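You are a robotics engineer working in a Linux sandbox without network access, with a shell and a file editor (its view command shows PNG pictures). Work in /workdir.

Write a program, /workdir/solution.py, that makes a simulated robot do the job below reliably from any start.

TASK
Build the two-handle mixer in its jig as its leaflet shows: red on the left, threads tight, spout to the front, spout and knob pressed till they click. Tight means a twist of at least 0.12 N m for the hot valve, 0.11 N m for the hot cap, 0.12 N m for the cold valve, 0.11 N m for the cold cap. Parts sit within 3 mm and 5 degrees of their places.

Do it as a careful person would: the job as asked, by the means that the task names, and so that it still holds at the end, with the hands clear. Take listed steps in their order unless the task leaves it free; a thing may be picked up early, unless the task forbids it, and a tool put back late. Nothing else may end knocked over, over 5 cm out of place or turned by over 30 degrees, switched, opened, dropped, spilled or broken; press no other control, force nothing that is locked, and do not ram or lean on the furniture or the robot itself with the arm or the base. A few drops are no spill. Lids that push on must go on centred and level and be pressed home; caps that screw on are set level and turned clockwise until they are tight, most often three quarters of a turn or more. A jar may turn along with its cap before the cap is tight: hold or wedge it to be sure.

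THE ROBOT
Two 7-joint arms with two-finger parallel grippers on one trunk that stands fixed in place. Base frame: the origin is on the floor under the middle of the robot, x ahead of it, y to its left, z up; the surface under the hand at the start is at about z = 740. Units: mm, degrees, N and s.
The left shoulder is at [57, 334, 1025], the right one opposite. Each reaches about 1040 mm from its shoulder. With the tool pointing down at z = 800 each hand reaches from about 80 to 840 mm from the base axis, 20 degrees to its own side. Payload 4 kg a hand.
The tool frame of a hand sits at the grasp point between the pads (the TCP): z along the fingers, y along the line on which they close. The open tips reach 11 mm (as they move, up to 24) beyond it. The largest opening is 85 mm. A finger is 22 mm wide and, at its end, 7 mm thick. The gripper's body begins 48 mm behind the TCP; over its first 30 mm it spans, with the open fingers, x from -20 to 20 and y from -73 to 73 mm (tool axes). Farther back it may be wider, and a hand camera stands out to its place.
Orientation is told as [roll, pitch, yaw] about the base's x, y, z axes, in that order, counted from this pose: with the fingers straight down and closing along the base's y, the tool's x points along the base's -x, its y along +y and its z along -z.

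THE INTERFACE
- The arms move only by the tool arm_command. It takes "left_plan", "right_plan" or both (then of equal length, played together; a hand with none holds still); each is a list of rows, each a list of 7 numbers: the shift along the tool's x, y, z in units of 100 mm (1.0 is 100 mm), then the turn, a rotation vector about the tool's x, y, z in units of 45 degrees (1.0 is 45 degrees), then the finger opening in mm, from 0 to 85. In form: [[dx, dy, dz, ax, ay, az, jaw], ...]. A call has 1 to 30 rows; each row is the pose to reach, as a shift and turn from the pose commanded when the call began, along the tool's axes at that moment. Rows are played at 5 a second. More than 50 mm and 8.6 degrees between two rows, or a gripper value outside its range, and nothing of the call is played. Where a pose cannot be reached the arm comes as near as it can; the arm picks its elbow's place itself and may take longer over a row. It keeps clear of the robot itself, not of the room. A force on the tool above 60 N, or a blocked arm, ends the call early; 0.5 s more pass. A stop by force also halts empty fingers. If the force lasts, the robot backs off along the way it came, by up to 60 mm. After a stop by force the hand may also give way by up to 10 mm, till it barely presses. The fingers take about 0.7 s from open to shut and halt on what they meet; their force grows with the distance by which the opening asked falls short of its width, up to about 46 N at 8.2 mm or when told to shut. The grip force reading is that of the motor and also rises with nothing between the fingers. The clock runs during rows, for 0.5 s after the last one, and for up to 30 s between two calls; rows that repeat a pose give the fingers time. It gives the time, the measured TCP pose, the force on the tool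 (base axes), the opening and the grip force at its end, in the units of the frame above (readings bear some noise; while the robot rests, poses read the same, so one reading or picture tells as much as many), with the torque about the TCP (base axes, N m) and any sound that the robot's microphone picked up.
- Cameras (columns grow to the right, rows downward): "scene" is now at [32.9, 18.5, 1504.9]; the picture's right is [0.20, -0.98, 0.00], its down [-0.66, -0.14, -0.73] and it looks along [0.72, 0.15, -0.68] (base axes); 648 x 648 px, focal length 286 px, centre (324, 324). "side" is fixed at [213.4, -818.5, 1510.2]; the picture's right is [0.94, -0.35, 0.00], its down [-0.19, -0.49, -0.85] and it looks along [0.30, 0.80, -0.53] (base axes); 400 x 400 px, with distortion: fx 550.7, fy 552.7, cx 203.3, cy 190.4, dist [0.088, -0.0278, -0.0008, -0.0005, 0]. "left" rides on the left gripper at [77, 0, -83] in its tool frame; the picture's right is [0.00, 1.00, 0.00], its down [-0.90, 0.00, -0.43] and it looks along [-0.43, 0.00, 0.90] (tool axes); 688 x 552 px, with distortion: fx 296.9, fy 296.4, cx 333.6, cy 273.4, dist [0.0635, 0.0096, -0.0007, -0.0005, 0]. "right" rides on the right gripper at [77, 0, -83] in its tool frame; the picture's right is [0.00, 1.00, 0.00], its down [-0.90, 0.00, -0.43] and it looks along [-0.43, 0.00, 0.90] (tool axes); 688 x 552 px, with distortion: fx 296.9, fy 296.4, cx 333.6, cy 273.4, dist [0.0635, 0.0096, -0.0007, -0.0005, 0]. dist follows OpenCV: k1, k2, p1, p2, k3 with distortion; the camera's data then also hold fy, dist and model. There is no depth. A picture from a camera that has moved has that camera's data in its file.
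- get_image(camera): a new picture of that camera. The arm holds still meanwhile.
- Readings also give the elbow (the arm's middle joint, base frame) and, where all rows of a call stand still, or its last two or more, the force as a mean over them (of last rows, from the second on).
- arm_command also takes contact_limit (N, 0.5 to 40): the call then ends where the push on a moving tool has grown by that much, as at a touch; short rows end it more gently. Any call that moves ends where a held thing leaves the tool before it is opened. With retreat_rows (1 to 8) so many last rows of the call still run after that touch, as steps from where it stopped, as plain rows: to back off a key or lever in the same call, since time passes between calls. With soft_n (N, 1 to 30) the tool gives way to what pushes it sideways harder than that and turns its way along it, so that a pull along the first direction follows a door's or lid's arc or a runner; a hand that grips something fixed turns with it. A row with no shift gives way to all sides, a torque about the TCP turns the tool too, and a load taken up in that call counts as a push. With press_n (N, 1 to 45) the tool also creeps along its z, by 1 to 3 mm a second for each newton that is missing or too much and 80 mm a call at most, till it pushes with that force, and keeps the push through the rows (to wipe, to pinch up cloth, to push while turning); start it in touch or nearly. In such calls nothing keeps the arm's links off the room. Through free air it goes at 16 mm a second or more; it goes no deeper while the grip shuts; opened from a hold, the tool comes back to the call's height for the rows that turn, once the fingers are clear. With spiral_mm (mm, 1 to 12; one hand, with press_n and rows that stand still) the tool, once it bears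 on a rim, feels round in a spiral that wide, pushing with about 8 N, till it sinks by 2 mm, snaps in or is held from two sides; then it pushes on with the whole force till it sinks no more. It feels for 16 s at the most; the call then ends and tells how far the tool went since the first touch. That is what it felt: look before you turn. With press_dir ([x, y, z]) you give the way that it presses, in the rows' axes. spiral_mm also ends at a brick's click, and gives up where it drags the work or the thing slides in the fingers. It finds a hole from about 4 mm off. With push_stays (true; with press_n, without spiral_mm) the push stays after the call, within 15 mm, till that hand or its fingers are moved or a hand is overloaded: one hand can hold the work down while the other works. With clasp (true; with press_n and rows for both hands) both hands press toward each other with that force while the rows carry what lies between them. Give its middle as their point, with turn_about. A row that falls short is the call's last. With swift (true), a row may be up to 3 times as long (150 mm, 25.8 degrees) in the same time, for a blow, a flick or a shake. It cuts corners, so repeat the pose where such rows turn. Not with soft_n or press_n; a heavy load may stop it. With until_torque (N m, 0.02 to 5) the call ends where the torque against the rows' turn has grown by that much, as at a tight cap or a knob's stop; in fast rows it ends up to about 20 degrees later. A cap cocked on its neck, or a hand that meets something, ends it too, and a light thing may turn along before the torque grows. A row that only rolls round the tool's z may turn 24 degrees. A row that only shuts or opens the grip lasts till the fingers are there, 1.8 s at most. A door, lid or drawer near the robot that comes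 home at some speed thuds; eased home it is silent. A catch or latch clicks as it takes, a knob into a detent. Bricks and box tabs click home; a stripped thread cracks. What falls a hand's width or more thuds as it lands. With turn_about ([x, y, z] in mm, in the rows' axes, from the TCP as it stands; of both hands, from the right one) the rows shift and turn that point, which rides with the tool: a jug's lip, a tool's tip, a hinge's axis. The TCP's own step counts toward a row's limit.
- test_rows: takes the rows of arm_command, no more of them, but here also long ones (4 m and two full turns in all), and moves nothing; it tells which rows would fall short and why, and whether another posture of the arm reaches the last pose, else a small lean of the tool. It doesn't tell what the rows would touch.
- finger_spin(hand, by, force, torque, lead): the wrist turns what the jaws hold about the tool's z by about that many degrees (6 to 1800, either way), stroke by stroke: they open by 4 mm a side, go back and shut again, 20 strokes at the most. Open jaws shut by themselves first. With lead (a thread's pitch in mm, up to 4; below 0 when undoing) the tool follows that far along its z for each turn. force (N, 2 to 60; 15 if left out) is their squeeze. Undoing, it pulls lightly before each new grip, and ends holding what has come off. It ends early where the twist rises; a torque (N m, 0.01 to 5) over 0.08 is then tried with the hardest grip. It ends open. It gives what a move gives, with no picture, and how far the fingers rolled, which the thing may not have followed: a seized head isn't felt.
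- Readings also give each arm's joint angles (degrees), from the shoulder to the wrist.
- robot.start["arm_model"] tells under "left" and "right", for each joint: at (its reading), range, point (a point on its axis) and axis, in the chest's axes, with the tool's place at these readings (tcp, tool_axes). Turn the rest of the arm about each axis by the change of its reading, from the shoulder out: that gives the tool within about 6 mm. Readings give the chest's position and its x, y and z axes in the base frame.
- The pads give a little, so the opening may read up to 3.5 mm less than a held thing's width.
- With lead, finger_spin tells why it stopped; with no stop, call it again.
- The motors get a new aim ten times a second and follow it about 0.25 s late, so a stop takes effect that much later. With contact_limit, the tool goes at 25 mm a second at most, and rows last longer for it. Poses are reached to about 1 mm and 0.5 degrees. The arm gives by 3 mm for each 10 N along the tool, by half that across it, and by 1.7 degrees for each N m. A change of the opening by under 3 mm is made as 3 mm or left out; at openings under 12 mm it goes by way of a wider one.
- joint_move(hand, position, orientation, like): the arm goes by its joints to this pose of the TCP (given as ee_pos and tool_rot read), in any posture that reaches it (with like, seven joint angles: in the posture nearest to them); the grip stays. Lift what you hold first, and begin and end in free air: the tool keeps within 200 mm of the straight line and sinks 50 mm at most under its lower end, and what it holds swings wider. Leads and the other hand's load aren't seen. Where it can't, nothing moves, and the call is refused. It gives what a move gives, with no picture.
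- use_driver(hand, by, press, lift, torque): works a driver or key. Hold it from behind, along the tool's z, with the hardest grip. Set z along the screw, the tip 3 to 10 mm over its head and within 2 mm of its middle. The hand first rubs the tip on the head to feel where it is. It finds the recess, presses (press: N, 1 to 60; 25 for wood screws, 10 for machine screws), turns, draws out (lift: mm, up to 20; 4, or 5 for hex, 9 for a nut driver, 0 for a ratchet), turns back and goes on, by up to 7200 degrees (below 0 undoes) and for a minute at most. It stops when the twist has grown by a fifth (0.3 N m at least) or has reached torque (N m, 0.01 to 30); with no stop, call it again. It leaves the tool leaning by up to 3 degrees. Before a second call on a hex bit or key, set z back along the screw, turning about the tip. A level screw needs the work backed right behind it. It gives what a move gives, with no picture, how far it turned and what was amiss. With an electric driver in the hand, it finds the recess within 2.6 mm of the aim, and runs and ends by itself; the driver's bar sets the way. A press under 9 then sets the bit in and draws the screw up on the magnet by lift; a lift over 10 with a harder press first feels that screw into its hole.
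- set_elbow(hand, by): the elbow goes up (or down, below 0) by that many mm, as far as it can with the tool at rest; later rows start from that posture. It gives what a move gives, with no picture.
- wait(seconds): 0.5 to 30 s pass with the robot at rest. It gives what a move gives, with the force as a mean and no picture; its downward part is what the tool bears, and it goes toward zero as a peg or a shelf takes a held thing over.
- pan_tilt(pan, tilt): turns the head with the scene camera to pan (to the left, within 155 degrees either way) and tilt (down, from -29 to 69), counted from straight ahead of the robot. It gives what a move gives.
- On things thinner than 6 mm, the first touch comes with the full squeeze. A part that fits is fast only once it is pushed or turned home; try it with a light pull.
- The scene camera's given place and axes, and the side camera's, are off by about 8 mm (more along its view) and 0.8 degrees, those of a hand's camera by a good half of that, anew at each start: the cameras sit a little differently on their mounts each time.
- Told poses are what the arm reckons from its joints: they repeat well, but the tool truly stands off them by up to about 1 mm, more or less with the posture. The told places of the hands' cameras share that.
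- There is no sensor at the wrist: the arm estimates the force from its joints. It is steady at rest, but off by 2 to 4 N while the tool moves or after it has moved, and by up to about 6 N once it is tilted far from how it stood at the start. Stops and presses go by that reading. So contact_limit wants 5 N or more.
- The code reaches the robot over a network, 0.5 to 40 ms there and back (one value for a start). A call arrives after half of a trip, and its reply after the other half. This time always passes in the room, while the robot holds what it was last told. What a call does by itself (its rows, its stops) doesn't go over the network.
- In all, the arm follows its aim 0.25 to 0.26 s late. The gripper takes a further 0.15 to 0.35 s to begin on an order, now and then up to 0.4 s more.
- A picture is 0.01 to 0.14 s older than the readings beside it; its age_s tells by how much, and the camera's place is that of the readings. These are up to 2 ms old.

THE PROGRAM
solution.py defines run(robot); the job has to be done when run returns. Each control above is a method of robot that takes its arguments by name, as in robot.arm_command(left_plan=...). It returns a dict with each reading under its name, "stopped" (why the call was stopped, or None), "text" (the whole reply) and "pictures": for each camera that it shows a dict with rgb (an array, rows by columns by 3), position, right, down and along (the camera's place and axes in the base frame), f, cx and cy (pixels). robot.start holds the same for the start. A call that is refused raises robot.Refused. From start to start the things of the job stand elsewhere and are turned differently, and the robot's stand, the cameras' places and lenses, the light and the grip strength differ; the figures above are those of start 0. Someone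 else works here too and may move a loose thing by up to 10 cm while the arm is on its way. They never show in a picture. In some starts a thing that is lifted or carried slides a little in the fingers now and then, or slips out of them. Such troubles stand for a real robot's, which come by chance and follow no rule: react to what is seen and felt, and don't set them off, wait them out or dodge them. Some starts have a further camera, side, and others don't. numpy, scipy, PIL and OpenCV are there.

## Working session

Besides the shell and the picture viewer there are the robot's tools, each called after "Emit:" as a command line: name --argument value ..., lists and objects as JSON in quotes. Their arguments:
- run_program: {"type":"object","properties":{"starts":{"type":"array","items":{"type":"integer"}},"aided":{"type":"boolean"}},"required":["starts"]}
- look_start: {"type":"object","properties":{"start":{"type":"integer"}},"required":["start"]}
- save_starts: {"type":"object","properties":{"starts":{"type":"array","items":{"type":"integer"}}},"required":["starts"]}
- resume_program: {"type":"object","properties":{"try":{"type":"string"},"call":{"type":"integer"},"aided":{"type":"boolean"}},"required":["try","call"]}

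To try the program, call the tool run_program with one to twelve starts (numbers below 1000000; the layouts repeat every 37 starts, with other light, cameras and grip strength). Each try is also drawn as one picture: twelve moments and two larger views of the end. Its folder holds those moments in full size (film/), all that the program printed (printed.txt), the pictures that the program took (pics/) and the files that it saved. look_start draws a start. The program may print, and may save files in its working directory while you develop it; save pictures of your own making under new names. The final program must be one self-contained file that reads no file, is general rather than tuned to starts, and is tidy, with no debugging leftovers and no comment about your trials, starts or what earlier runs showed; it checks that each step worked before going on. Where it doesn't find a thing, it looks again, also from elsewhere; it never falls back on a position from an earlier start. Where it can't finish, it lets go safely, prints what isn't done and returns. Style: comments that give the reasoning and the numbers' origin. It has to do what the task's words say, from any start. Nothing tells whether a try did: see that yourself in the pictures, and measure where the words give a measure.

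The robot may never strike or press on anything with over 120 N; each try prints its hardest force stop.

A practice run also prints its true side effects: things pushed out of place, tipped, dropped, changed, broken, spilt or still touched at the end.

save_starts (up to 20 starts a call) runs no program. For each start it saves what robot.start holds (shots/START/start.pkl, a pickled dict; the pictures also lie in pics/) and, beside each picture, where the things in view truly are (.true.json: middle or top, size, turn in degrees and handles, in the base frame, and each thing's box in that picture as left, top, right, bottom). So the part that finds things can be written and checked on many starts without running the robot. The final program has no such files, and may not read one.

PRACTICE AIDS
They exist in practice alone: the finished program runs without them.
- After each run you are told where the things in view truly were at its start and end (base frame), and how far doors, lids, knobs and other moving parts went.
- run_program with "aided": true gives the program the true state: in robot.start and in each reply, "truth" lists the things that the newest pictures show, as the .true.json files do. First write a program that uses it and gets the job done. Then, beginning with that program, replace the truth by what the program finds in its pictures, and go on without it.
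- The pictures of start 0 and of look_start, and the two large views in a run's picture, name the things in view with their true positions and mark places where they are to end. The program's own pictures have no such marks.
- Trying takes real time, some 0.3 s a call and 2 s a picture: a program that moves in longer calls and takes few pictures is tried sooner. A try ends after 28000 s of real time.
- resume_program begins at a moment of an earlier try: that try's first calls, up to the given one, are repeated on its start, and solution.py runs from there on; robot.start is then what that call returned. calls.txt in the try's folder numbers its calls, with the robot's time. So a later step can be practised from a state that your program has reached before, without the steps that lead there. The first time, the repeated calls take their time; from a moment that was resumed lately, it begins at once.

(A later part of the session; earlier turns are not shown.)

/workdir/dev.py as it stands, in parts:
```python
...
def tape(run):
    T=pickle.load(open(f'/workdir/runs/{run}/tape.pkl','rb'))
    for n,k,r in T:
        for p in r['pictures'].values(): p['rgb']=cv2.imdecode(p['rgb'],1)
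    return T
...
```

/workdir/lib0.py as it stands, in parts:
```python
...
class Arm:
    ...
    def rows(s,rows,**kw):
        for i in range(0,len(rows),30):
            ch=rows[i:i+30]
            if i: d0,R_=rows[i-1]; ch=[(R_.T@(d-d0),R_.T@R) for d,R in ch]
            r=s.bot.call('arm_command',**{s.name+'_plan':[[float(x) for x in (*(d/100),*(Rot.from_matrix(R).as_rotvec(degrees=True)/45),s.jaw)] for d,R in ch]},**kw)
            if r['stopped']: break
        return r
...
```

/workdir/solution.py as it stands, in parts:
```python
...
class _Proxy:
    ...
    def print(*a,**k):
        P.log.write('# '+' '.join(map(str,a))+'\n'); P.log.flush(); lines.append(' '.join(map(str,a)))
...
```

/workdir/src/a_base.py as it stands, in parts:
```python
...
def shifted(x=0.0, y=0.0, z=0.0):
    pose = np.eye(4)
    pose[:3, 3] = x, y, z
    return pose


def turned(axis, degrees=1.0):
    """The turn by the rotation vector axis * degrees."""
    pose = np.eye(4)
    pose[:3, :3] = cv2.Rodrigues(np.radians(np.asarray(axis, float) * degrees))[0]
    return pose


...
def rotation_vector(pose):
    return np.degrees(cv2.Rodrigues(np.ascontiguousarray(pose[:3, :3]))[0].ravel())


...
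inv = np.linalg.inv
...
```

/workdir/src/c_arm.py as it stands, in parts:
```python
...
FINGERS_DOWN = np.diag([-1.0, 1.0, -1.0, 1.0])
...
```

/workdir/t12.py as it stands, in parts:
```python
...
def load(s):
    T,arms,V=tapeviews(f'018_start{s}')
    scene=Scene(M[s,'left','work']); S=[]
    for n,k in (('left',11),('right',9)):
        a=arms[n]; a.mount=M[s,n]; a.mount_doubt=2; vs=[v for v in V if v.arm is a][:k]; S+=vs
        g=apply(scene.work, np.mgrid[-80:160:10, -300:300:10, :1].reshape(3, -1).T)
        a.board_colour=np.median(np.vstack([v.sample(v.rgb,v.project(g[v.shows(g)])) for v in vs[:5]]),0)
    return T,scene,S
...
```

```bash
cd /workdir; cat src/b_vision.py src/e_search.py
```

```text
# ------------------------------------------------------------------------------------------
# Vision. Chrome mirrors whatever is near, so things are known by their edges: a shape is laid
# over several pictures at once, and colour only tells the painted parts from each other.
# ------------------------------------------------------------------------------------------
DIRECTIONS = 8     # edge directions that the search tells apart
SEARCH_STEP = 2.0  # and the places


def screened(points, eye, things):
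    """Which of the points the things hide from the eye."""
    hidden = np.zeros(len(points), bool)
    if len(points):
        rays = unit(eye - points)
        for thing in things:
            aside = np.linalg.norm(np.cross(thing.centre - points, rays), axis=1)
            if aside.min() < thing.shape.radius:
                local = inv(thing.pose)
                hidden |= thing.shape.hides(apply(local, points + 1.5 * rays), apply(local, eye))
    return hidden


class View:
    """A picture from a hand's camera, or from the head's if no arm is given."""

    def __init__(self, picture, arm=None):
        self.arm = arm
        self.tool, self.opening = (arm.pose, arm.gap) if arm else (None, None)
        self.rgb = np.ascontiguousarray(picture["rgb"])
        self.size = np.array(self.rgb.shape[1::-1])
        self.focal = np.array([picture["f"], picture.get("fy", picture["f"])])
        self.middle = np.array([picture["cx"], picture["cy"]]) - 0.5  # told from a pixel's corner
        self.distortion = picture.get("dist", np.zeros(5))
        self.told = shifted(*picture["position"])
        self.told[:3, :3] = np.stack([picture[axis] for axis in ("right", "down", "along")], 1)

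    @property
    def camera(self):
        return self.told @ self.arm.mount if self.arm else self.told

    def pixels(self, points):
        """Where points given in the camera's frame show."""
        k1, k2, p1, p2, _ = self.distortion
        depth = np.maximum(points[..., 2], 1.0)
        x, y = np.clip(points[..., 0] / depth, -3, 3), np.clip(points[..., 1] / depth, -3, 3)
        r2 = x * x + y * y
        grow = 1 + k1 * r2 + k2 * r2 * r2
        return self.middle + self.focal * np.stack(
            [x * grow + 2 * p1 * x * y + p2 * (r2 + 2 * x * x),
             y * grow + 2 * p2 * x * y + p1 * (r2 + 2 * y * y)], -1)

    def project(self, points):
        return self.pixels(apply(inv(self.camera), points))

    def shows(self, points, margin=None):
        """Which points lie in the picture and not behind the hand."""
        uv = self.project(points)
        border = 6 + (margin or 0)
        inside = ((uv > border) & (uv < self.size - 1 - border)).all(-1)
        to_tool = inv(self.tool)
        eye = apply(to_tool, self.camera[:3, 3])
        rays = apply(to_tool, points) - eye + 1e-9
        margin = self.arm.mount_doubt if margin is None else margin
        for low, high in both_halves(hand_boxes(self.opening)[:5]):
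            ends = np.stack([(low - margin - eye) / rays, (high + margin - eye) / rays])
            enter, leave = ends.min(0).max(-1), ends.max(0).min(-1)
            inside &= ~((enter < leave) & (enter < 1) & (leave > 0))
        return inside

    @cached_property
    def image(self):
        """The square root evens out the contrast between shadow and light."""
        return cv2.GaussianBlur(16 * np.sqrt(self.rgb.astype(np.float32) + 4), (0, 0), 0.8)

    @cached_property
    def gradient(self):
        """Size and direction of the colour gradient."""
        smooth = cv2.GaussianBlur(self.image, (0, 0), 0.6)
        gx, gy = (cv2.Sobel(smooth, -1, *order) / 8 for order in ((1, 0), (0, 1)))
        xx, yy, xy = (gx * gx).sum(2), (gy * gy).sum(2), (gx * gy).sum(2)
        size = np.sqrt((xx + yy + np.hypot(xx - yy, 2 * xy)) / 2)
        return size, np.arctan2(2 * xy, xx - yy) / 2

    @cached_property
    def grain(self):
        """Most of a picture is bare board or table, so the median gradient is its noise."""
        return max(float(np.median(self.gradient[0][:self.size[1] // 2])), 0.6)

    @cached_property
    def edges(self):
        """Thin edges, from 0 (grain, soft shadows) to 1 (sharp and clear)."""
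        size, direction = self.gradient
        u, v = np.meshgrid(*(np.arange(n, dtype=np.float32) for n in self.size))
        du, dv = np.cos(direction), np.sin(direction)
        beside = {k: cv2.remap(size, u + k * du, v + k * dv, cv2.INTER_LINEAR)
                  for k in (-3, -1, 1, 3)}
        height = (size - np.minimum(beside[-3], beside[3])) / self.grain
        crest = (size >= beside[-1]) & (size > beside[1])
        return (crest * np.clip((height - 1.5) / 3, 0, 1)).astype(np.float32)

    @cached_property
    def edge_maps(self):
        """For each direction, how near an edge of about that direction is, from 0 to 255.
        The slack is what SEARCH_STEP makes in pixels on the table."""
        slack = np.clip(SEARCH_STEP * 0.8 * self.focal[0] / (self.camera[2, 3] - TABLE_TOP), 1.5, 3.5)
        reach = np.arange(-int(2 * slack), int(2 * slack) + 1)
        maps = []
        for k in range(DIRECTIONS):
            agree = np.cos(self.gradient[1] - k * np.pi / DIRECTIONS) ** 2
            found = (255 * self.edges * np.clip((agree - 0.72) / 0.2, 0, 1)).astype(np.uint8)
            for axis in (0, 1):
                fading = [cv2.convertScaleAbs(found, alpha=np.exp(-0.5 * (d / slack) ** 2))
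                          for d in reach]
                found = np.max([np.roll(image, d, axis) for image, d in zip(fading, reach)], 0)
            maps.append(found)
        return np.array(maps)

    @cached_property
    def paint_maps(self):
        """For each material, the pixels that have its colour. Colours are logarithms of red and
        blue over green, less the board's, which takes out the light's and the camera's cast.
        So measured, the table and the knob lie at (0.1, -0.2), wood at (0.3, -0.5), brass at
        (0.35, -1.2), red at (1.3, -0.3) and blue at (-0.5, 0.5); the limits lie between."""
        r, g, b = cv2.split(np.log((cv2.GaussianBlur(self.rgb, (0, 0), 0.8) + np.float32(3))
                                   / (self.arm.board_colour + 3).astype(np.float32)))
        x, y = r - g, b - g
        red = x + 0.45 * y > 0.25
        blue = (y > 0.2) | ((y > 0.03) & (y + 0.6 * x > 0.09))
        grey = ~red & ~blue & (y > -0.36)
        # A cap's white letter is a thin stroke in which even the weakest channel is bright.
        weakest = np.log(self.rgb.min(2) + np.float32(10))
        stroke = cv2.morphologyEx(weakest, cv2.MORPH_TOPHAT, np.ones((11, 11))) > 0.5
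        letter = ndimage.maximum_filter(stroke, 9)
        maps = {HOLE: ~letter, LETTER: letter, CHROME: grey, BRASS: ~red & (y < -0.55), RED: red, BLUE: blue,
                WHITE: grey & (y < -0.07) & (g > -0.45), WOOD: ~red & (y < -0.3) & (y > -0.8)}
        return np.array([maps[material] for material in sorted(maps)], np.uint8) * 255

    def strangeness(self, known, points):
        """How many edges that the known things don't account for lie round each point: their
        length in a square of 30 mm, in units of its side."""
        edges = self.edges.copy()
        for thing in known:
            cloud = apply(inv(self.camera) @ thing.pose, thing.shape.cloud)
            uv = self.pixels(cloud[cloud[:, 2] > 30]).astype(np.int32)
            for u, v in uv[((uv > -5) & (uv < self.size + 5)).all(1)].tolist():
                cv2.circle(edges, (u, v), 4, 0, -1)
        total = cv2.integral(edges)
        half = 15 * self.focal[0] / np.linalg.norm(points - self.camera[:3, 3], axis=1)[:, None]
        (u0, v0), (u1, v1) = (np.clip(self.project(points) + d, 0, self.size).astype(int).T
                              for d in (-half, half))
        return (total[v1, u1] - total[v0, u1] - total[v1, u0] + total[v0, u0]) / (2 * half[:, 0])

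    def sample(self, image, uv):
        u, v = np.clip(np.round(uv), 0, self.size - 1).astype(int).T
        return image[v.T, u.T]

    def hidden(self, points, others):
        return ~self.shows(points) | screened(points, self.camera[:3, 3], others)

    def outline(self, thing, others=()):
        """The thing's visible edge points (in its own frame), their pixels, the edges' normals
        in the picture, and their lengths in pixels."""
        shape = thing.shape
        drawn = shape.outline(apply(inv(thing.pose), self.camera[:3, 3]))
        drawn = drawn[~self.hidden(apply(thing.pose, shape.edge_points[drawn]), others)]
        points = shape.edge_points[drawn]
        to_camera = inv(self.camera) @ thing.pose
        uv = self.pixels(apply(to_camera, points))
        step = 2 * (self.pixels(apply(to_camera, points + shape.edge_steps[drawn] / 2)) - uv)
        return points, uv, unit(step[:, ::-1] * [-1, 1]), np.linalg.norm(step, axis=1)

    def nearest_edges(self, uv, normals, reach):
        """For each pixel the offset along its normal to the likeliest edge within reach, and
        how clear (0 to 1) that edge is."""
        offsets = np.arange(-reach - 3, reach + 3.01, 0.5)
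        lines = uv[:, None] + offsets[:, None] * normals[:, None]
        along = (normals[:, ::-1] * [-1, 1])[:, None]
        rows = [cv2.remap(self.image, (lines + k * along).astype(np.float32), None,
                          cv2.INTER_CUBIC, borderMode=cv2.BORDER_REPLICATE) for k in (-1.5, 0, 1.5)]
        profile = sum(rows) / 3
        slope = np.linalg.norm(profile[:, 2:] - profile[:, :-2], axis=2)
        sideways = np.linalg.norm(rows[2] - rows[0], axis=2)[:, 5:-5] / 3
        left, mid, right = slope[:, 3:-5], slope[:, 4:-4], slope[:, 5:-3]
        height = (mid - np.minimum(slope[:, :-8], slope[:, 8:])) / self.grain
        clear = (np.clip((height - 1.0) / 3, 0, 1) * (mid >= left) * (mid > right)
                 * np.clip(2 - 3.5 * sideways / (mid + 1e-6), 0, 1))
        offsets = offsets[5:-5] + 0.25 * (left - right) / np.minimum(left - 2 * mid + right, -1e-6)
        pick = np.argmax(clear * mid ** 0.3 * np.exp(-np.minimum((offsets / reach) ** 2, 9)), 1)
        index = np.arange(len(uv))
        return offsets[index, pick], clear[index, pick]


def solve(things, views, to_camera, x, spread, reaches, update, others):
    """Edge fit of parameters x, which are expected within the spread of 0. The things are given
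    in one frame, which to_camera(x, view) takes to a camera's and update(x) to the base's.
    Each round looks for edges within a shorter reach."""
    spread = np.asarray(spread, float)
    for reach in reaches:
        pairs, frame = [], update(x)
        for thing, view in itertools.product(things, views):
            placed = thing.at(frame @ thing.pose)
            points, uv, normals, length = view.outline(
                placed, [other for other in others if other.tag is not thing.tag])
            if len(points):
                offset, clear = view.nearest_edges(uv, normals, reach)
                pairs.append((view, apply(thing.pose, points), uv + offset[:, None] * normals,
                              normals, clear * np.minimum(length, 5) / 5))
        if not pairs:
            break

        def misses(x):
            return np.concatenate([
                ((view.pixels(apply(to_camera(x, view), points)) - edge) * normals).sum(1)
                for view, points, edge, normals, _ in pairs])

        trust = np.concatenate([pair[-1] for pair in pairs])
        miss = misses(x)
        slopes = np.stack([(misses(x + 0.01 * e) - miss) / 0.01 for e in np.eye(len(x))], 1)
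        step = np.zeros(len(x))
        for _ in range(6):  # reweighted least squares: stray edges lose their say
            weight = trust / (1 + ((miss + slopes @ step) / (0.3 * reach)) ** 2)
            step = -np.linalg.solve(slopes.T * weight @ slopes + np.diag(spread ** -2),
                                    slopes.T @ (weight * miss) + x / spread ** 2)
        x = x + step
    update(x)
    return x


def refine(thing, views, others=(), spread=(5, 5, 5, 10, 10, 10), reaches=(4, 3, 2, 1.5, 1.5),
           axes=np.eye(4)):
    """The thing moved to where it fits the pictures best. spread is how far it may be off,
    along and about the given axes through its centre."""
    pivot = axes.copy()
    pivot[:3, 3] = thing.centre
    rest = inv(pivot) @ thing.pose
    to_view = {view: inv(view.camera) for view in views}

    def pose(x):
        return pivot @ shifted(*x[:3]) @ turned(x[3:]) @ rest

    x = solve([thing.at(np.eye(4))], views, lambda x, view: to_view[view] @ pose(x), np.zeros(6),
              spread, reaches, pose, others)
    return thing.at(pose(x))


def agreement(thing, views, others=()):
    """The share of the thing's visible outline that has an edge under it."""
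    others = [other for other in others if other.tag is not thing.tag]
    found = total = 0.0
    for view in views:
        points, uv, normals, length = view.outline(thing, others)
        if len(points):
            offset, clear = view.nearest_edges(uv, normals, 2.0)
            found += length @ (clear * np.exp(-np.minimum((offset / 1.3) ** 2, 9)))
            total += length.sum()
    return found / max(total, 40.0)  # under 40 pixels of outline prove little


def likeness(thing, views, others=()):
    """The agreement of the outline, lessened by the share of the surface that is off colour."""
    others = [other for other in others if other.tag is not thing.tag]
    right = []
    for view in views:
        eye = apply(inv(thing.pose), view.camera[:3, 3]) - thing.shape.centre
        _, _, faces, paint = sketch(thing.shape, tuple(np.round(8 * unit(eye))))
        faces = apply(thing.pose, faces)
        seen = ~view.hidden(faces, others)
        u, v = np.round(view.project(faces[seen])).astype(int).T
        right += list(view.paint_maps[paint[seen], v, u] / 255)
    return agreement(thing, views, others) * sum(right) / max(len(right), 4)


@cache
def sketch(shape, direction):
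    """A few points of the outline as seen from a direction, the edges' ways there, and a few
    points of the surface with their paint."""
    eye = shape.centre + 250 * unit(np.array(direction))
    drawn = shape.outline(eye)
    facing = (shape.normals * unit(eye - shape.points)).sum(1)
    faces = np.flatnonzero((facing > 0.3) & (shape.paint < PLAIN))
    faces = faces[~shape.hides(shape.points[faces] + 1.2 * shape.normals[faces], eye)]
    length = np.linalg.norm(np.cross(shape.edge_steps[drawn], unit(eye - shape.centre)), axis=1)

    def spread(indices, weights, count):
        total = np.cumsum(weights)
        return indices[np.searchsorted(total, (np.arange(count) + 0.5) / count * total[-1])]

    area, paint = (facing * shape.areas)[faces], shape.paint[faces]
    drawn = spread(drawn, length, 64)
    faces = spread(faces, area / np.bincount(paint, area)[paint], 24)  # each paint counts alike
    return shape.edge_points[drawn], shape.edge_steps[drawn], shape.points[faces], shape.paint[faces]


def slide(shape, poses, views, reach):
    """Slide the shape over the table from each pose, by up to reach either way.
    Returns each pose's best score and that pose moved to its best place."""
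    steps = np.arange(-reach, reach + 0.1, SEARCH_STEP)
    shifts = np.stack(np.meshgrid(steps, steps, [0.0]), -1).reshape(-1, 3)
    centre = apply(poses[0], shape.centre)
    edge_score = paint_score = 0.0
    for view in views:
        width, area = view.size[0], view.size.prod()
        to_camera = inv(view.camera) @ poses
        eyes = np.round(8 * unit(inv(to_camera)[:, :3, 3] - shape.centre))
        points, ways, faces, paint = map(np.array, zip(*(sketch(shape, tuple(eye)) for eye in eyes)))
        uv, ahead, face_uv = (
            view.pixels(local @ to_camera[:, :3, :3].transpose(0, 2, 1) + to_camera[:, None, :3, 3])
            for local in (points, points + ways / 2, faces))
        way = ahead - uv
        sector = np.round(np.arctan2(way[..., 0], -way[..., 1]) / np.pi * DIRECTIONS) % DIRECTIONS
        moves = (np.round(view.project(centre + shifts) - view.project(centre)) @ (1, width))

        def mean_of(maps, layer, pixels):
            index = (layer * area + np.round(pixels) @ (1, width)).astype(np.int32)
            return maps.take(index[..., None] + moves.astype(np.int32), mode="clip").mean(1) / 255

        edge_score += mean_of(view.edge_maps, sector, uv) / len(views)
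        paint_score += mean_of(view.paint_maps, paint, face_uv) / len(views)
    score = edge_score * paint_score ** 2
    best = poses.copy()
    best[:, :3, 3] += shifts[score.argmax(1)]
    return score.max(1), best


# ------------------------------------------------------------------------------------------
# Finding the parts.
# ------------------------------------------------------------------------------------------
CELL = 20.0
# The turn about its axis after which a part looks the same; the round ones aren't listed.
PERIOD = {"hot valve": 60, "cold valve": 60, "handle": 90, "spout": 360}
# How each part can lie on a level top, as turns from upright. Ring and handles are the
# same both ways up.
UPRIGHT, ON_SIDE, UPSIDE_DOWN = np.eye(4), turned(Y, 90), turned(Y, 180)
LIES = {
    "hot valve": [UPRIGHT, ON_SIDE],
    "cold valve": [UPRIGHT, ON_SIDE],
    "shroud": [UPRIGHT, turned(Y, 95), UPSIDE_DOWN],
    "handle": [UPRIGHT],
    "hot cap": [UPRIGHT, ON_SIDE, UPSIDE_DOWN],
    "cold cap": [UPRIGHT, ON_SIDE, UPSIDE_DOWN],
    "rod": [turned(Y, 88)],
    "knob": [UPRIGHT, ON_SIDE, UPSIDE_DOWN],
    "ring": [UPRIGHT, ON_SIDE],
    "spout": [turned(X, 93), turned(X, -93)],
}
# Where a part stands if it is in its holder; the spout's weight tips it by the holder's play.
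STANDS = {"hot valve": (0, HOT_HOLDER), "cold valve": (0, COLD_HOLDER), "rod": (0, ROD_STAND),
          "spout": (3, SPOUT_STAND)}
LIKELY = 0.28  # a part's likeness is 0.35 to 0.8 at its true pose, and under 0.25 on clutter


def spins(kind, period):
    """Turns about z so close together that no point of the part moves by more than 6 mm."""
    count = int(period / min(20, np.degrees(6 / SHAPES[kind].radius))) + 1
    return np.array([turned(Z, period * k / count) for k in range(count)])


@cache
def attitudes(kind, tip=(0, 0, 0)):
    """The part in all its lies and headings and then tipped by a rotation vector, with its
    centre over the origin and its lowest point at z = 0."""
    shape = SHAPES[kind]
    poses = np.array([turned(tip) @ spin @ lie @ shifted(*-shape.centre) for lie in LIES[kind]
                      for spin in spins(kind, PERIOD.get(kind, 0) if abs(lie[2, 2]) > 0.9 else 360)])
    poses[:, 2, 3] = -(poses[:, 2, :3] @ shape.cloud.T).min(1)
    return poses


def resting_poses(kind, x, y):
    """In the work frame: on the board, on the table, leaning on the board's edge, on the body."""
    inside = np.r_[(x, y) - BOARD_LOW, BOARD_HIGH - (x, y)]
    outward = np.array([-X, -Y, X, Y])[inside.argmin()]
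    options = [(0, (0, 0, 0))] * bool(inside.min() > -CELL)
    options += [(-BOARD_THICKNESS, (0, 0, 0))] * bool(inside.min() < CELL)
    options += [(PLATE_TOP, (0, 0, 0))] * bool(abs(x) < 30 and abs(y) < 85)
    if abs(inside.min()) < SHAPES[kind].radius + CELL / 2:
        options += [(-BOARD_THICKNESS, tuple(tip * np.cross(Z, outward))) for tip in (12, 24, 36)]
    return np.concatenate([shifted(x, y, z) @ attitudes(kind, tip) for z, tip in options])


def views_of(points, views, known, count):
    """The views that show most of the points, from near by and from different sides."""
    middle, costs = points.mean(0), {}
    for view in views:
        if view.shows(points).mean() > 0.5:
            lost = view.hidden(points, known).mean()
            if lost < 0.5:
                costs[view] = np.linalg.norm(view.camera[:3, 3] - middle) + 600 * lost
    rays, chosen = {view: view.camera[:3, 3] - middle for view in costs}, []
    while costs and len(chosen) < count:
        chosen.append(min(costs, key=lambda view: costs[view] + sum(
            150 * np.exp(-(angle(rays[view], rays[other]) / 20) ** 2) for other in chosen)))
        del costs[chosen[-1]]
    return chosen


def busy_cells(scene, views, known):
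    """A grid over the table, in the work frame, and where all views show something unknown."""
    grid = np.moveaxis(np.mgrid[-400:181:CELL, -600:601:CELL, 5:6], 0, -1)[:, :, 0]
    points = apply(scene.work, grid.reshape(-1, 3))
    strange = np.full((len(views), len(points)), np.inf)
    for row, view in zip(strange, views):
        seen = (~view.hidden(points, known)
                & (np.linalg.norm(points - view.camera[:3, 3], axis=1) < 480))
        row[seen] = view.strangeness(known + scene.placed(scene.board), points[seen])
    count = np.isfinite(strange).sum(0)
    most = np.sort(strange, 0)[count // 3, np.arange(len(points))]  # a third may be in shadow
    return grid, ((count > 1) & (most > 0.4)).reshape(grid.shape[:2])


def plausibility(thing, scene):
    """Parts neither float nor sink into the table, and more often stand upright than not."""
    cloud = thing.cloud
    floor = scene.floor(cloud, margin=-2)
    gap = (cloud[:, 2] - floor).min()
    if gap > 3:
        gap = min(gap, cKDTree(scene.obstacles(thing)).query(cloud)[0].min() - 1.5)
    return np.exp(-(gap / 6) ** 2) * (1.1 if tilt(thing.pose) < 50 else 1.0)


def candidates(kind, trials, views, scene):
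    """The part fitted to the few places where it matches best, with its likeness there.
    A trial is a list of poses round one place and how far to slide them."""
    shape, known, rough = SHAPES[kind], scene.things(), []
    for poses, reach in trials:
        near = views_of(np.vstack([apply(pose, shape.sample[k::8]) for k, pose in enumerate(
            poses[np.linspace(0, len(poses) - 1, 8).astype(int)])]), views, known, 3)
        if len(near) > 1:
            scores, poses = slide(shape, poses, near, reach)
            rough += [(scores[k], Thing(kind, poses[k]), near) for k in np.argsort(-scores)[:3]]
    tried, found = [], []
    for score, thing, near in sorted(rough, key=lambda entry: -entry[0]):
        close = [other for other in tried if np.linalg.norm(other.centre - thing.centre) < 15]
        if score > 0.1 and len(tried) < 12 and len(close) < 3:
            tried.append(thing)
            near = views_of(thing.sample, views, known, 4) or near
            thing = refine(thing, near, known, (3, 3, 2, 8, 8, 8))
            found.append((likeness(thing, near, known) * plausibility(thing, scene), thing))
    return found


def overlap(a, b):
    """The share of the smaller thing that lies in or right at the other."""
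    small, large = sorted((a, b), key=lambda thing: len(thing.shape.cloud))
    return (cKDTree(large.cloud).query(small.cloud, distance_upper_bound=4)[0] < 4).mean()


def search(kinds, scene, views):
    """Add to the scene what the views show of these parts."""
    missing = list(kinds)

    def adopt(trials, enough):
        found = [pair for kind in trials for pair in candidates(kind, trials[kind], views, scene)]
        for score, thing in sorted(found, key=lambda pair: -pair[0]):
            if (score > enough and thing.kind in missing
                    and all(overlap(thing, other) < 0.25 for other in scene.loose)):
                scene.loose.append(thing)
                missing.remove(thing.kind)

    adopt({kind: [(scene.work @ shifted(*place) @ turned(Z, start) @ spins(kind, 30)
                   @ turned(Y, droop), 2) for start in range(0, PERIOD.get(kind, 30), 30)]
           for kind, (droop, place) in STANDS.items() if kind in missing}, 0.75 * LIKELY)
    grid, busy = busy_cells(scene, views, scene.things())
    adopt({kind: [(scene.work @ resting_poses(kind, x, y), CELL / 2) for x, y, _ in grid[
        ndimage.maximum_filter(busy, 1 + 2 * int(SHAPES[kind].radius / 2 / CELL))]]
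           for kind in missing}, LIKELY)


def relocate(part, scene, views):
    """The part as close views show it, if it is still about where it was; else None."""
    x, y, _ = apply(inv(scene.work), part.centre)
    scene.loose.remove(part)
    trials = [(part.pose[None], 4), (scene.work @ resting_poses(part.kind, x, y), 6)]
    score, found = max(candidates(part.kind, trials, views, scene), key=lambda pair: pair[0],
                       default=(0, None))
    if score > 0.8 * LIKELY:
        scene.loose.append(found)
        return found
    return None


def best_fit(thing, poses, views, others, **how):
    """The thing refined from whichever of the poses ends best."""
    fits = [refine(thing.at(pose), views, others, **how) for pose in poses]
    return max(fits, key=lambda fit: agreement(fit, views, others))
```

```bash
cd /workdir; ls -l --time-style=full-iso runs/019_start0/pics | awk '{print $7, $9}' | grep png | awk 'NR%4==0' | head -50; head -5 runs/019_start0/calls.txt; grep -h -A1 "finger_spin" runs/00[6-9]_start0/calls.txt runs/01[0-6]_start0/calls.txt | head -40
```

```text
00:00:00.000000000 000_side.png
00:00:00.000000000 014_left.png
00:00:00.000000000 025_left.png
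00:00:00.000000000 037_left.png
00:00:00.000000000 049_right.png
00:00:00.000000000 061_right.png
00:00:00.000000000 073_left.png
00:00:00.000000000 1343_left.png
00:00:00.000000000 209_left.png
00:00:00.000000000 356_left.png
00:00:00.000000000 374_left.png
00:00:00.000000000 385_left.png
00:00:00.000000000 553_left.png
00:00:00.000000000 8084_left.png
00:00:00.000000000 877_left.png
00:00:00.000000000 897_left.png
00:00:00.000000000 912_left.png
00:00:00.000000000 928_left.png
00:00:00.000000000 950_left.png
00:00:00.000000000 972_left.png
00:00:00.000000000 989_left.png
1 5.2 s arm_command
2 10.4 s arm_command
3 11.6 s pan_tilt
4 11.6 s get_image
5 17.4 s arm_command
12 44.7 s finger_spin
13 44.8 s get_image
14 76.8 s finger_spin
15 76.8 s get_image
16 116.0 s finger_spin
17 116.1 s get_image
18 127.8 s finger_spin
19 127.8 s get_image
--
12 44.7 s finger_spin
13 44.8 s get_image
14 76.8 s finger_spin
15 76.8 s get_image
--
12 44.7 s finger_spin
13 44.8 s get_image
14 76.8 s finger_spin
15 76.8 s get_image
--
12 44.7 s finger_spin
13 44.8 s get_image
14 76.8 s finger_spin
15 76.8 s get_image
--
12 44.7 s finger_spin
13 44.8 s get_image
14 76.8 s finger_spin
15 76.8 s get_image
--
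12 44.7 s finger_spin
13 44.8 s get_image
14 76.8 s finger_spin
15 76.8 s get_image
--
12 44.7 s finger_spin
13 44.8 s get_image
14 76.8 s finger_spin
15 76.8 s get_image
--
12 44.7 s finger_spin
```

```bash
cd /workdir; grep -h -i -B1 -A2 "spin\|rolled" runs/006_start0/printed.txt runs/007_start0/printed.txt runs/009_start0/printed.txt | cut -c1-330 | head -60
```

```text
   truth cold valve [([650.0, 99.0, 846.0], -90.0, 0)]
spin t 44.7 p [649.4  98.6 851. ] rot [0.2, 0.3, -0.1] F [-1.6  0.7  0. ] T [-0.15 -0.23 -0.11] gap 32.8 gf 0.0 stop None | ['fingers rolled: 360.0', 'strokes: 3']
   truth cold valve [([650.0, 99.0, 845.0], -90.0, 0)]
spin t 76.8 p [649.8  98.5 849.5] rot [0.1, 0.0, 0.1] F [-1.3  2.6  0.2] T [-0.27 -0.14 -0.08] gap 32.8 gf 0.1 stop None | ['fingers rolled: 360.0', 'strokes: 3']
   truth cold valve [([650.0, 99.0, 843.0], -90.0, 0)]
spin t 116.0 p [649.4  98.8 848.5] rot [-0.1, -0.3, 67.8] F [-1.2  1.1 -1.7] T [-0.06 -0.11 -0.12] gap 32.8 gf 0.1 stop the twist at the wrist rose to the torque asked for | ['fingers rolled: 325.0', 'strokes: 4', 'stopped: the twist at the wrist rose to the torque asked for']
   truth cold valve [([650.0, 99.0, 842.0], -82.0, 0)]
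spin t 127.8 p [649.5  98.9 848.6] rot [-0.1, -0.3, 66.7] F [-0.4  1.9 -0.9] T [-0.06 -0.08 -0.03] gap 32.8 gf 0.1 stop the twist at the wrist rose to the torque asked for | ['fingers rolled: 0.0', 'strokes: 2', 'stopped: the twist at the wrist rose to the torque asked for']
   truth cold valve [([650.0, 99.0, 842.0], -84.0, 0)]
```

```bash
cd /workdir; cat dev.py; cat > t19.py <<'E'
import pickle, numpy as np
from solution import *
T=pickle.load(open('runs/019_start0/tape.pkl','rb'))
T=[(n,k,{a:b for a,b in r.items() if a!='pictures'}) for n,k,r in T]
pickle.dump(T,open('v/t019.pkl','wb'))
print(T[83][2]['text'])
print(T[109][2]['text'])
print(T[64][2].keys())
E
python t19.py
```

```text
import pickle,glob,json,sys,time
for f in sorted(glob.glob('/workdir/src/[a-h]_*.py')): exec(compile(open(f).read(),f,'exec'))
np.set_printoptions(precision=2,suppress=True,linewidth=170,legacy='1.25')
def tape(run):
    T=pickle.load(open(f'/workdir/runs/{run}/tape.pkl','rb'))
    for n,k,r in T:
        for p in r['pictures'].values(): p['rgb']=cv2.imdecode(p['rgb'],1)
    return T
def tapeviews(run):
    T=tape(run); readings=dict(T[0][2]); arms={n:Arm(None,readings,n) for n in('left','right')}; V=[]; truth=[]
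    for i,(n,k,r) in enumerate(T):
        readings.update(r)
        if n=='get_image' and k['camera'] in arms:
            v=View(r['pictures'][k['camera']],arms[k['camera']]); v.n=i; v.truth=r.get('truth'); V.append(v)
    return T,arms,V
def overlay(v,things,sc=3,half=None,others=(),centre=None,col=(0,255,0)):
    c=v.project(things[0].centre if centre is None else centre)
    if half is None: half=int(things[0].shape.radius*297/np.linalg.norm(things[0].centre-v.camera[:3,3])*1.15)+6
    if sc>20: sc=sc/(2*half)
    M=np.array([[-sc,0,sc*(c[0]+half)],[0,-sc,sc*(c[1]+half)]]); n=int(round(2*half*sc))
    im=cv2.warpAffine(v.rgb,M,(n,n),flags=cv2.INTER_CUBIC)
    for t in things:
        P,uv,nr,L=v.outline(t,[o for o in others if o.tag is not t.tag])
        for q in uv@M[:,:2].T+M[:,2]: cv2.circle(im,(int(q[0]*16),int(q[1]*16)),10,col,-1,cv2.LINE_AA,4)
    return im
def full(v,things=(),col=(0,255,0)):
    im=v.rgb.copy()
    for t in things:
        for q in v.outline(t)[1]: cv2.circle(im,(int(q[0]*16),int(q[1]*16)),4,col,-1,cv2.LINE_AA,4)
    return np.ascontiguousarray(im[::-1,::-1])
def sheet(ims,fn='/workdir/v/a.png',W=1600):
    x=y=h=w=0; pos=[]
    for im in ims:
        if x and x+im.shape[1]>W: x=0;y+=h;h=0
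        pos.append((x,y)); x+=im.shape[1]; h=max(h,im.shape[0]); w=max(w,x)
    o=np.zeros((y+h,w,3),np.uint8)
    for im,(a,b) in zip(ims,pos): o[b:b+im.shape[0],a:a+im.shape[1]]=im
    cv2.imwrite(fn,o[...,::-1])
def label(im,s):
    for i,l in enumerate(str(s).split('\n')): cv2.putText(im,l,(2,12+13*i),0,0.42,(255,255,0),1,cv2.LINE_AA)
    return im
def half(im,f=0.5): return cv2.resize(im,None,fx=f,fy=f,interpolation=cv2.INTER_AREA)
NAMES={'bell shroud':'shroud','cross handle':'handle','spout ring':'ring','waste rod':'rod','rod knob':'knob','swan spout':'spout','hot valve':'hot valve','cold valve':'cold valve','hot cap':'hot cap','cold cap':'cold cap'}
def alltruth(T):
    out=[]
    for n,k,r in T:
        for t in r.get('truth') or []:
            if t['name'] in NAMES and not any(o['name']==t['name'] and np.linalg.norm(np.subtract(o['centre'],t['centre']))<20 for o in out): out.append(t)
    return out
def near(V,c,n=4,dmax=450):
    vs=[v for v in V if v.shows(np.array([c],float),20).all() and np.linalg.norm(v.camera[:3,3]-c)<dmax]
    return sorted(vs,key=lambda v:np.linalg.norm(v.camera[:3,3]-c))[:n]
def fit_truth(t,V,others):
    kind=NAMES[t['name']]; sh=SHAPES[kind]; c=np.array(t['centre']); vs=near(V,c)
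    if kind=='spout': P=[shifted(*c)@shifted(0,-46,-84)@turned(Z,90)@turned(Y,3)]
    elif t['tilt']<4: P=[shifted(*c)@turned(Z,t['yaw']+d)@shifted(*-sh.centre) for d in (0,30)]
    else: P=[shifted(*c)@turned(Z,a)@turned(Y,t['tilt'])@turned(Z,b)@shifted(*-sh.centre) for a in range(0,360,12) for b in ((0,30) if 'valve' in kind else (0,))]
    P=sorted(P,key=lambda p:-agreement(Thing(kind,p),vs[:2]))[:4] if len(P)>4 else P
    F=[refine(Thing(kind,p),vs,others) for p in P]
    return max(F,key=lambda f:agreement(f,vs,others)),vs
time_s: 201.4
left_ee_pos: [650.1, 202.3, 851.7]
left_tool_rot: [0.1, 0.0, 83.6]
left_ft_force: [-1.0, 2.5, 2.3]
left_torque: [-0.3, -0.01, 0.03]
left_finger_gap: 22.1
left_grip_force: 18.0
left_joint angles: [-8.0, 58.5, -48.0, 64.8, 41.5, 73.0, 59.7]
left_elbow: [412.0, 386.9, 1249.1]
right_ee_pos: [337.1, -428.0, 988.6]
right_tool_rot: [-0.1, 0.3, 179.8]
right_ft_force: [-1.7, -2.1, -0.4]
right_torque: [0.26, -0.36, 0.12]
right_finger_gap: 85.1
right_grip_force: 0.1
right_joint angles: [-21.7, 2.1, -1.7, 115.9, -0.2, 61.8, 19.8]
right_elbow: [72.2, -341.0, 1445.0]
left joints allow a turn about the tool's z of: [130.0, -290.0]
chest position: [-0.2, 0.1, 1024.7]
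chest axes: [[1.0, 0.0, 0.0001], [0.0, 1.0, 0.0], [-0.0001, 0.0, 1.0]]
head pan, tilt: [0.0, 42.0]
time_s: 266.1
left_ee_pos: [650.7, 200.3, 846.6]
left_tool_rot: [0.0, -0.1, 129.9]
left_ft_force: [-2.4, 1.0, 2.0]
left_torque: [-0.18, 0.0, -0.08]
left_finger_gap: 23.7
left_grip_force: 23.4
left_joint angles: [-5.2, 56.6, -40.6, 64.9, 35.4, 70.2, 16.5]
left_elbow: [406.9, 369.0, 1259.9]
right_ee_pos: [337.1, -428.1, 988.6]
right_tool_rot: [-0.1, 0.3, 179.8]
right_ft_force: [-1.5, -1.4, 0.2]
right_torque: [-0.02, -0.29, 0.05]
right_finger_gap: 85.1
right_grip_force: 0.0
right_joint angles: [-21.6, 2.1, -1.7, 115.9, -0.2, 61.8, 19.8]
right_elbow: [72.2, -341.0, 1445.0]
left joints allow a turn about the tool's z of: [170.0, -240.0]
chest position: [-0.1, 0.1, 1024.7]
chest axes: [[1.0, 0.0, 0.0], [0.0, 1.0, 0.0], [0.0, 0.0, 1.0]]
head pan, tilt: [0.0, 42.0]
stopped in row 25 (left hand): the torque grew by the amount asked; the commanded pose is now the measured one
dict_keys(['stopped', 'text', 'taken'])
```

```bash
cd /workdir; cat > t20.py <<'E'
from dev import *
T=pickle.load(open('v/t019.pkl','rb'))
def pose(r):
    a,b,c=r['left_tool_rot']; return shifted(*r['left_ee_pos'])@turned(Z,c)@turned(Y,b)@turned(X,a)@FINGERS_DOWN
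cmd=pose(T[0][2]); prev=cmd.copy(); rows=[]
for i,(n,k,r) in enumerate(T[:1300]):
    if n!='arm_command' or 'left_plan' not in k: continue
    last=k['left_plan'][-1]; step=shifted(*np.array(last[:3])*100)@turned(np.array(last[3:6])*45)
    new=cmd@step; m=pose(r)
    reset=bool(r['stopped']) or 'press_n' in k
    rows.append((i,len(k['left_plan']),new[:3,3]-cmd[:3,3],m[:3,3]-prev[:3,3],m[:3,3]-new[:3,3],rotation_vector(m@inv(new)),reset,m[:3,3]-(prev@step)[:3,3]))
    cmd=m if reset else new; prev=m
for r in rows[:75]: print(r[0],r[1],r[2],r[3],'err',r[4],r[5],r[6] or '')
E
python t20.py | cut -c1-150
```

```text
1 23 [-123.5  146.6 -101. ] [-123.3  146.  -101.2] err [ 0.2 -0.6 -0.2] [-0.2  0.1  0.2] 
5 24 [ 230.21 -308.61  -70.55] [ 230.2 -308.2  -70.7] err [ 0.19 -0.19 -0.35] [ 0.27  0.08 -0.04] 
7 11 [69.07 46.42 30.79] [68.7 46.3 31.1] err [-0.18 -0.3  -0.03] [-0.24  0.13  0.03] 
9 12 [ 0.45 -0.08 -0.2 ] [ 0.8 -0.6  0.2] err [ 0.17 -0.83  0.37] [-0.02  0.17  0.21] 
11 12 [-0.35  0.52 -0.4 ] [-0.4  0.4 -0.4] err [ 0.12 -0.95  0.37] [0.17 0.11 0.08] 
13 11 [-33.81  76.4  -30.71] [-34.2  77.4 -30.6] err [-0.27  0.05  0.48] [ 0.09  0.08 -0.07] 
15 30 [-64.67 169.4   30.23] [-64.2 169.   29.5] err [ 0.2  -0.35 -0.26] [-0.14  0.25 -0.33] 
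17 26 [-64.6   55.15 -17.78] [-64.9  55.5 -17.8] err [-0.1   0.   -0.27] [ 0.01 -0.23 -0.03] 
19 26 [193.31 -55.34  11.33] [194.3 -56.2  10.7] err [ 0.9  -0.86 -0.9 ] [ 0.08 -0.02 -0.22] 
21 25 [-12.19  64.58 -10.63] [-13.1  65.3  -9.7] err [-0.02 -0.13  0.03] [ 0.17 -0.02 -0.01] 
23 30 [-127.75 -314.67   18.91] [-127.3 -315.    19.1] err [ 0.43 -0.46  0.22] [ 0.14 -0.12  0.14] 
25 26 [-29.46  79.65 -20.07] [-29.9  80.4 -20.1] err [-0.01  0.29  0.2 ] [-0.1  -0.14  0.32] 
27 12 [-159.02  187.09   59.59] [-159.1  187.1   59.9] err [-0.09  0.3   0.51] [-0.09  0.06  0.02] 
48 18 [ 179.24 -398.11 -152.28] [ 179.5 -399.6 -153. ] err [ 0.17 -1.19 -0.21] [ 0.23 -0.12 -0.18] 
50 14 [ 16.92 -10.3    2.27] [16.2 -9.8  2.3] err [-0.55 -0.69 -0.18] [ 0.17  0.15 -0.09] 
52 22 [-30.29 -18.19 -39.  ] [-30.  -18.  -38.2] err [-0.27 -0.5   0.62] [-0.07  0.19 -0.01] 
54 1 [ 12.78   7.41 -14.08] [ 13.1   7.5 -13.9] err [ 0.05 -0.4   0.8 ] [ 0.    0.16 -0.16] 
55 1 [-0.37 -0.11 -0.24] [-0.1  0.2 -1. ] err [ 0.32 -0.09  0.04] [-0.03  0.19 -0.38] 
56 1 [-0.27 -0.31  0.76] [-1.3 -0.3  0.8] err [-0.71 -0.07  0.07] [-0.07  0.22 -0.11] 
57 3 [ 14.57   7.33 -12.79] [ 15.4   7.4 -13.3] err [ 0.12 -0.   -0.44] [-0.05  0.28  0.24] 
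58 1 [-0.86 -0.11  0.44] [-1.2 -0.4  1. ] err [-0.22 -0.29  0.12] [-0.08  0.31  0.01] 
59 1 [ 0.34  0.29 -0.55] [ 0.6  0.2 -0.3] err [ 0.04 -0.38  0.37] [-0.04 -0.19 -0.14] 
60 1 [-0.26  0.08 -0.25] [-0.2  0.  -0.1] err [ 0.1  -0.46  0.53] [-0.02 -0.13 -0.29] 
61 1 [ 0. -0.  0.] [-0.2  0.  -0.3] err [-0.1  -0.46  0.23] [-0.02 -0.13 -0.29] 
62 3 [ 0.08 -0.01 35.  ] [-0.1  0.3 35.4] err [-0.28 -0.15  0.63] [-0.07 -0.05  0.11] 
63 25 [112.26 196.01  58.48] [112.9 195.8  57.5] err [ 0.36 -0.36 -0.35] [-0.09  0.03 -0.24] 
65 1 [-0.47  0.66  1.11] [-0.9  0.8  1.8] err [-0.07 -0.22  0.34] [ 0.1   0.27 -0.06] 
66 1 [ 0.44 -0.14 -0.69] [ 0.3 -0.3 -0.4] err [-0.21 -0.38  0.63] [-0.26 -0.01  0.18] 
67 1 [ 0.13  0.16 -0.29] [ 0.6  0.  -0.5] err [ 0.26 -0.54  0.42] [-0.04  0.16  0.03] 
68 2 [ -0.43   0.17 -12.79] [ -1.    0.4 -12.8] err [-0.31 -0.31  0.41] [ 0.11 -0.09 -0.2 ] 
69 1 [0. 0. 0.] [ 0.1 -0.1  0.2] err [-0.21 -0.41  0.61] [ 0.11 -0.09 -0.2 ] 
70 3 [-9.22 25.12 29.74] [-9.1 25.3 29.6] err [-0.09 -0.22  0.48] [ 0.11 -0.09 -0.2 ] 
72 30 [ 13.37 -35.04  30.05] [ 13.3 -34.9  29.9] err [-0.16 -0.08  0.33] [ 0.18 -0.08  0.  ] 
73 4 [  1.34  -3.68 -24.05] [  2.1  -4.5 -23.4] err [ 0.6  -0.91  0.97] [ 0.05 -0.17 -0.05] 
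75 1 [ -0.67  -0.22 -20.55] [ -1.2   0.1 -21.2] err [ 0.07 -0.59  0.33] [-0.01 -0.25  0.12] 
76 1 [ 0.59 -0.3   0.64] [0.5 0.4 0.2] err [-0.03  0.11 -0.12] [-0.09 -0.18 -0.21] 
77 1 [ 0.1  -0.7   0.45] [ 0.2 -1.2  0.8] err [ 0.08 -0.39  0.23] [-0.17 -0.12 -0.04] 
78 3 [ -0.15   0.56 -20.35] [ -0.4   0.6 -21.3] err [-0.17 -0.35 -0.71] [-0.24 -0.06  0.13] 
79 1 [ 0.29 -0.1   0.95] [ 0.4 -0.7  1.6] err [-0.07 -0.94 -0.06] [ 0.04 -0.03  0.  ] 
80 1 [-0.11  0.6  -0.65] [-0.2  1.2 -1.1] err [-0.16 -0.34 -0.51] [-0.18  0.02 -0.13] 
81 1 [ 0.09 -0.6   0.45] [ 0.4 -1.   1.2] err [ 0.15 -0.74  0.25] [ 0.1   0.05 -0.26] 
82 1 [-0. -0.  0.] [-0.1 -0.3 -0.1] err [ 0.05 -1.04  0.15] [ 0.1   0.05 -0.26] 
83 30 [-0.21  0.7  -1.64] [-0.6  2.4 -0.7] err [-0.34  0.66  1.09] [ 0.11  0.15 -0.35] 
84 8 [ 0.   -0.   -0.26] [ 0.9 -0.7 -0.5] err [ 0.56 -0.04  0.85] [ 0.14 -0.04  0.11] 
85 1 [0. 0. 0.] [-0.8  0.2 -1.2] err [-0.24  0.16 -0.35] [ 0.04 -0.08  0.11] 
86 30 [ 0.29 -1.2   0.5 ] [ 0.  -2.4  0.9] err [-0.53 -1.04  0.05] [-0.05 -0.06  0.16] 
87 8 [0. 0. 0.] [1.  0.1 0.1] err [ 0.47 -0.94  0.15] [-0.03 -0.02 -0.02] 
88 1 [-0.71  1.1  -0.5 ] [-0.8  1.5 -0.6] err [ 0.37 -0.54  0.05] [-0.19  0.11 -0.35] 
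89 1 [ 0.09 -0.4   0.1 ] [ 0.   0.  -0.2] err [ 0.28 -0.14 -0.25] [-0.34  0.24 -0.18] 
90 1 [ 0.09 -0.4   0.3 ] [-0.3 -0.6  0.2] err [-0.11 -0.33 -0.34] [-0.02 -0.16 -0.01] 
91 1 [ 0. -0.  0.] [0.5 0.  0.4] err [ 0.39 -0.33  0.06] [ 0.03  0.06 -0.01] 
92 30 [-0.11  0.2  -1.29] [-0.5  1.6 -0.9] err [-0.01  1.07  0.44] [ 0.23  0.04 -0.1 ] 
93 8 [ 0.   -0.   -0.26] [ 0.6 -0.7 -0.3] err [0.59 0.37 0.41] [ 0.04 -0.25 -0.04] 
94 1 [-0. -0.  0.] [-0.3 -0.5 -0.5] err [ 0.29 -0.13 -0.09] [-0.03 -0.07 -0.14] 
95 30 [ 0.09 -0.2   0.15] [-0.9 -0.6  0.2] err [-0.7  -0.53 -0.04] [-0.13 -0.05 -0.01] 
96 8 [-0. -0.  0.] [ 0.4  0.3 -0.1] err [-0.3  -0.23 -0.14] [-0.09 -0.14  0.03] 
97 1 [0.59 0.1  0.05] [ 0.3 -0.4  0.2] err [-0.59 -0.73  0.01] [-0.09 -0.14 -0.  ] 
98 1 [ 0.29  0.5  -0.15] [ 1.3  1.1 -0.3] err [ 0.41 -0.14 -0.14] [-0.09 -0.14 -0.04] 
99 1 [-1.01 -0.6   0.15] [-1.3 -1.3 -0.1] err [ 0.12 -0.83 -0.39] [-0.02 -0.21 -0.07] 
100 1 [0. 0. 0.] [0.4 0.3 0.2] err [ 0.52 -0.53 -0.19] [ 0.03  0.01 -0.07] 
101 30 [-0.11  0.4  -0.94] [-0.5  1.7 -0.9] err [ 0.13  0.77 -0.15] [ 0.12 -0.1  -0.05] 
102 8 [ 0.   -0.   -0.26] [ 0.6 -0.4 -0.1] err [0.73 0.37 0.01] [-0.02 -0.12  0.1 ] 
103 1 [0. 0. 0.] [-1.1 -1.3  0. ] err [-0.37 -0.93  0.01] [-0.02 -0.12  0.1 ] 
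104 30 [ 0.89  0.4  -0.2 ] [ 0.7  1.3 -0.4] err [-0.56 -0.03 -0.18] [-0.2   0.02  0.2 ] 
105 8 [ 0.  0. -0.] [ 0.1 -0.5  0.1] err [-0.46 -0.53 -0.08] [-0.24 -0.07  0.07] 
106 1 [ 0.09 -0.4   0.1 ] [ 0.4 -0.4  0.3] err [-0.16 -0.53  0.12] [ 0.12 -0.11 -0.16] 
107 1 [-0.31 -0.   -0.2 ] [-0.2  0.1 -0.2] err [-0.05 -0.43  0.12] [-0.02 -0.12 -0.39] 
108 1 [0. 0. 0.] [-0.1  0.  -0.9] err [-0.15 -0.43 -0.78] [-0.1  -0.06  0.11] 
109 30 [-0.01 -0.1   0.27] [ 0.2 -0.4 -0.5] err [ 0.06 -0.73 -1.56] [ 0.03 -0.06 46.32] True
110 1 [ 0. -0.  0.] [0.1 0.  0.1] err [0.1 0.  0.1] [0. 0. 0.] 
111 23 [-0.31  0.3   0.67] [-0.4  0.4  0.5] err [ 0.01  0.1  -0.07] [ 0.06 -0.08  0.4 ] 
112 1 [-0.  0. -0.] [-0.1  0.1  0.1] err [-0.09  0.2   0.03] [ 0.06 -0.08  0.3 ] 
113 30 [ 0.19 -0.2   0.07] [-0.7 -1.   0.6] err [-0.98 -0.6   0.55] [-0.03 -0.05  0.52] 
114 7 [-0. -0.  0.] [-0.1  1.1 -0.3] err [-1.08  0.5   0.25] [ 0.35  0.03 -0.53] 
115 1 [0. 0. 0.] [ 1.  -0.1  0.2] err [-0.08  0.4   0.45] [ 0.35  0.03 -0.03] 
```

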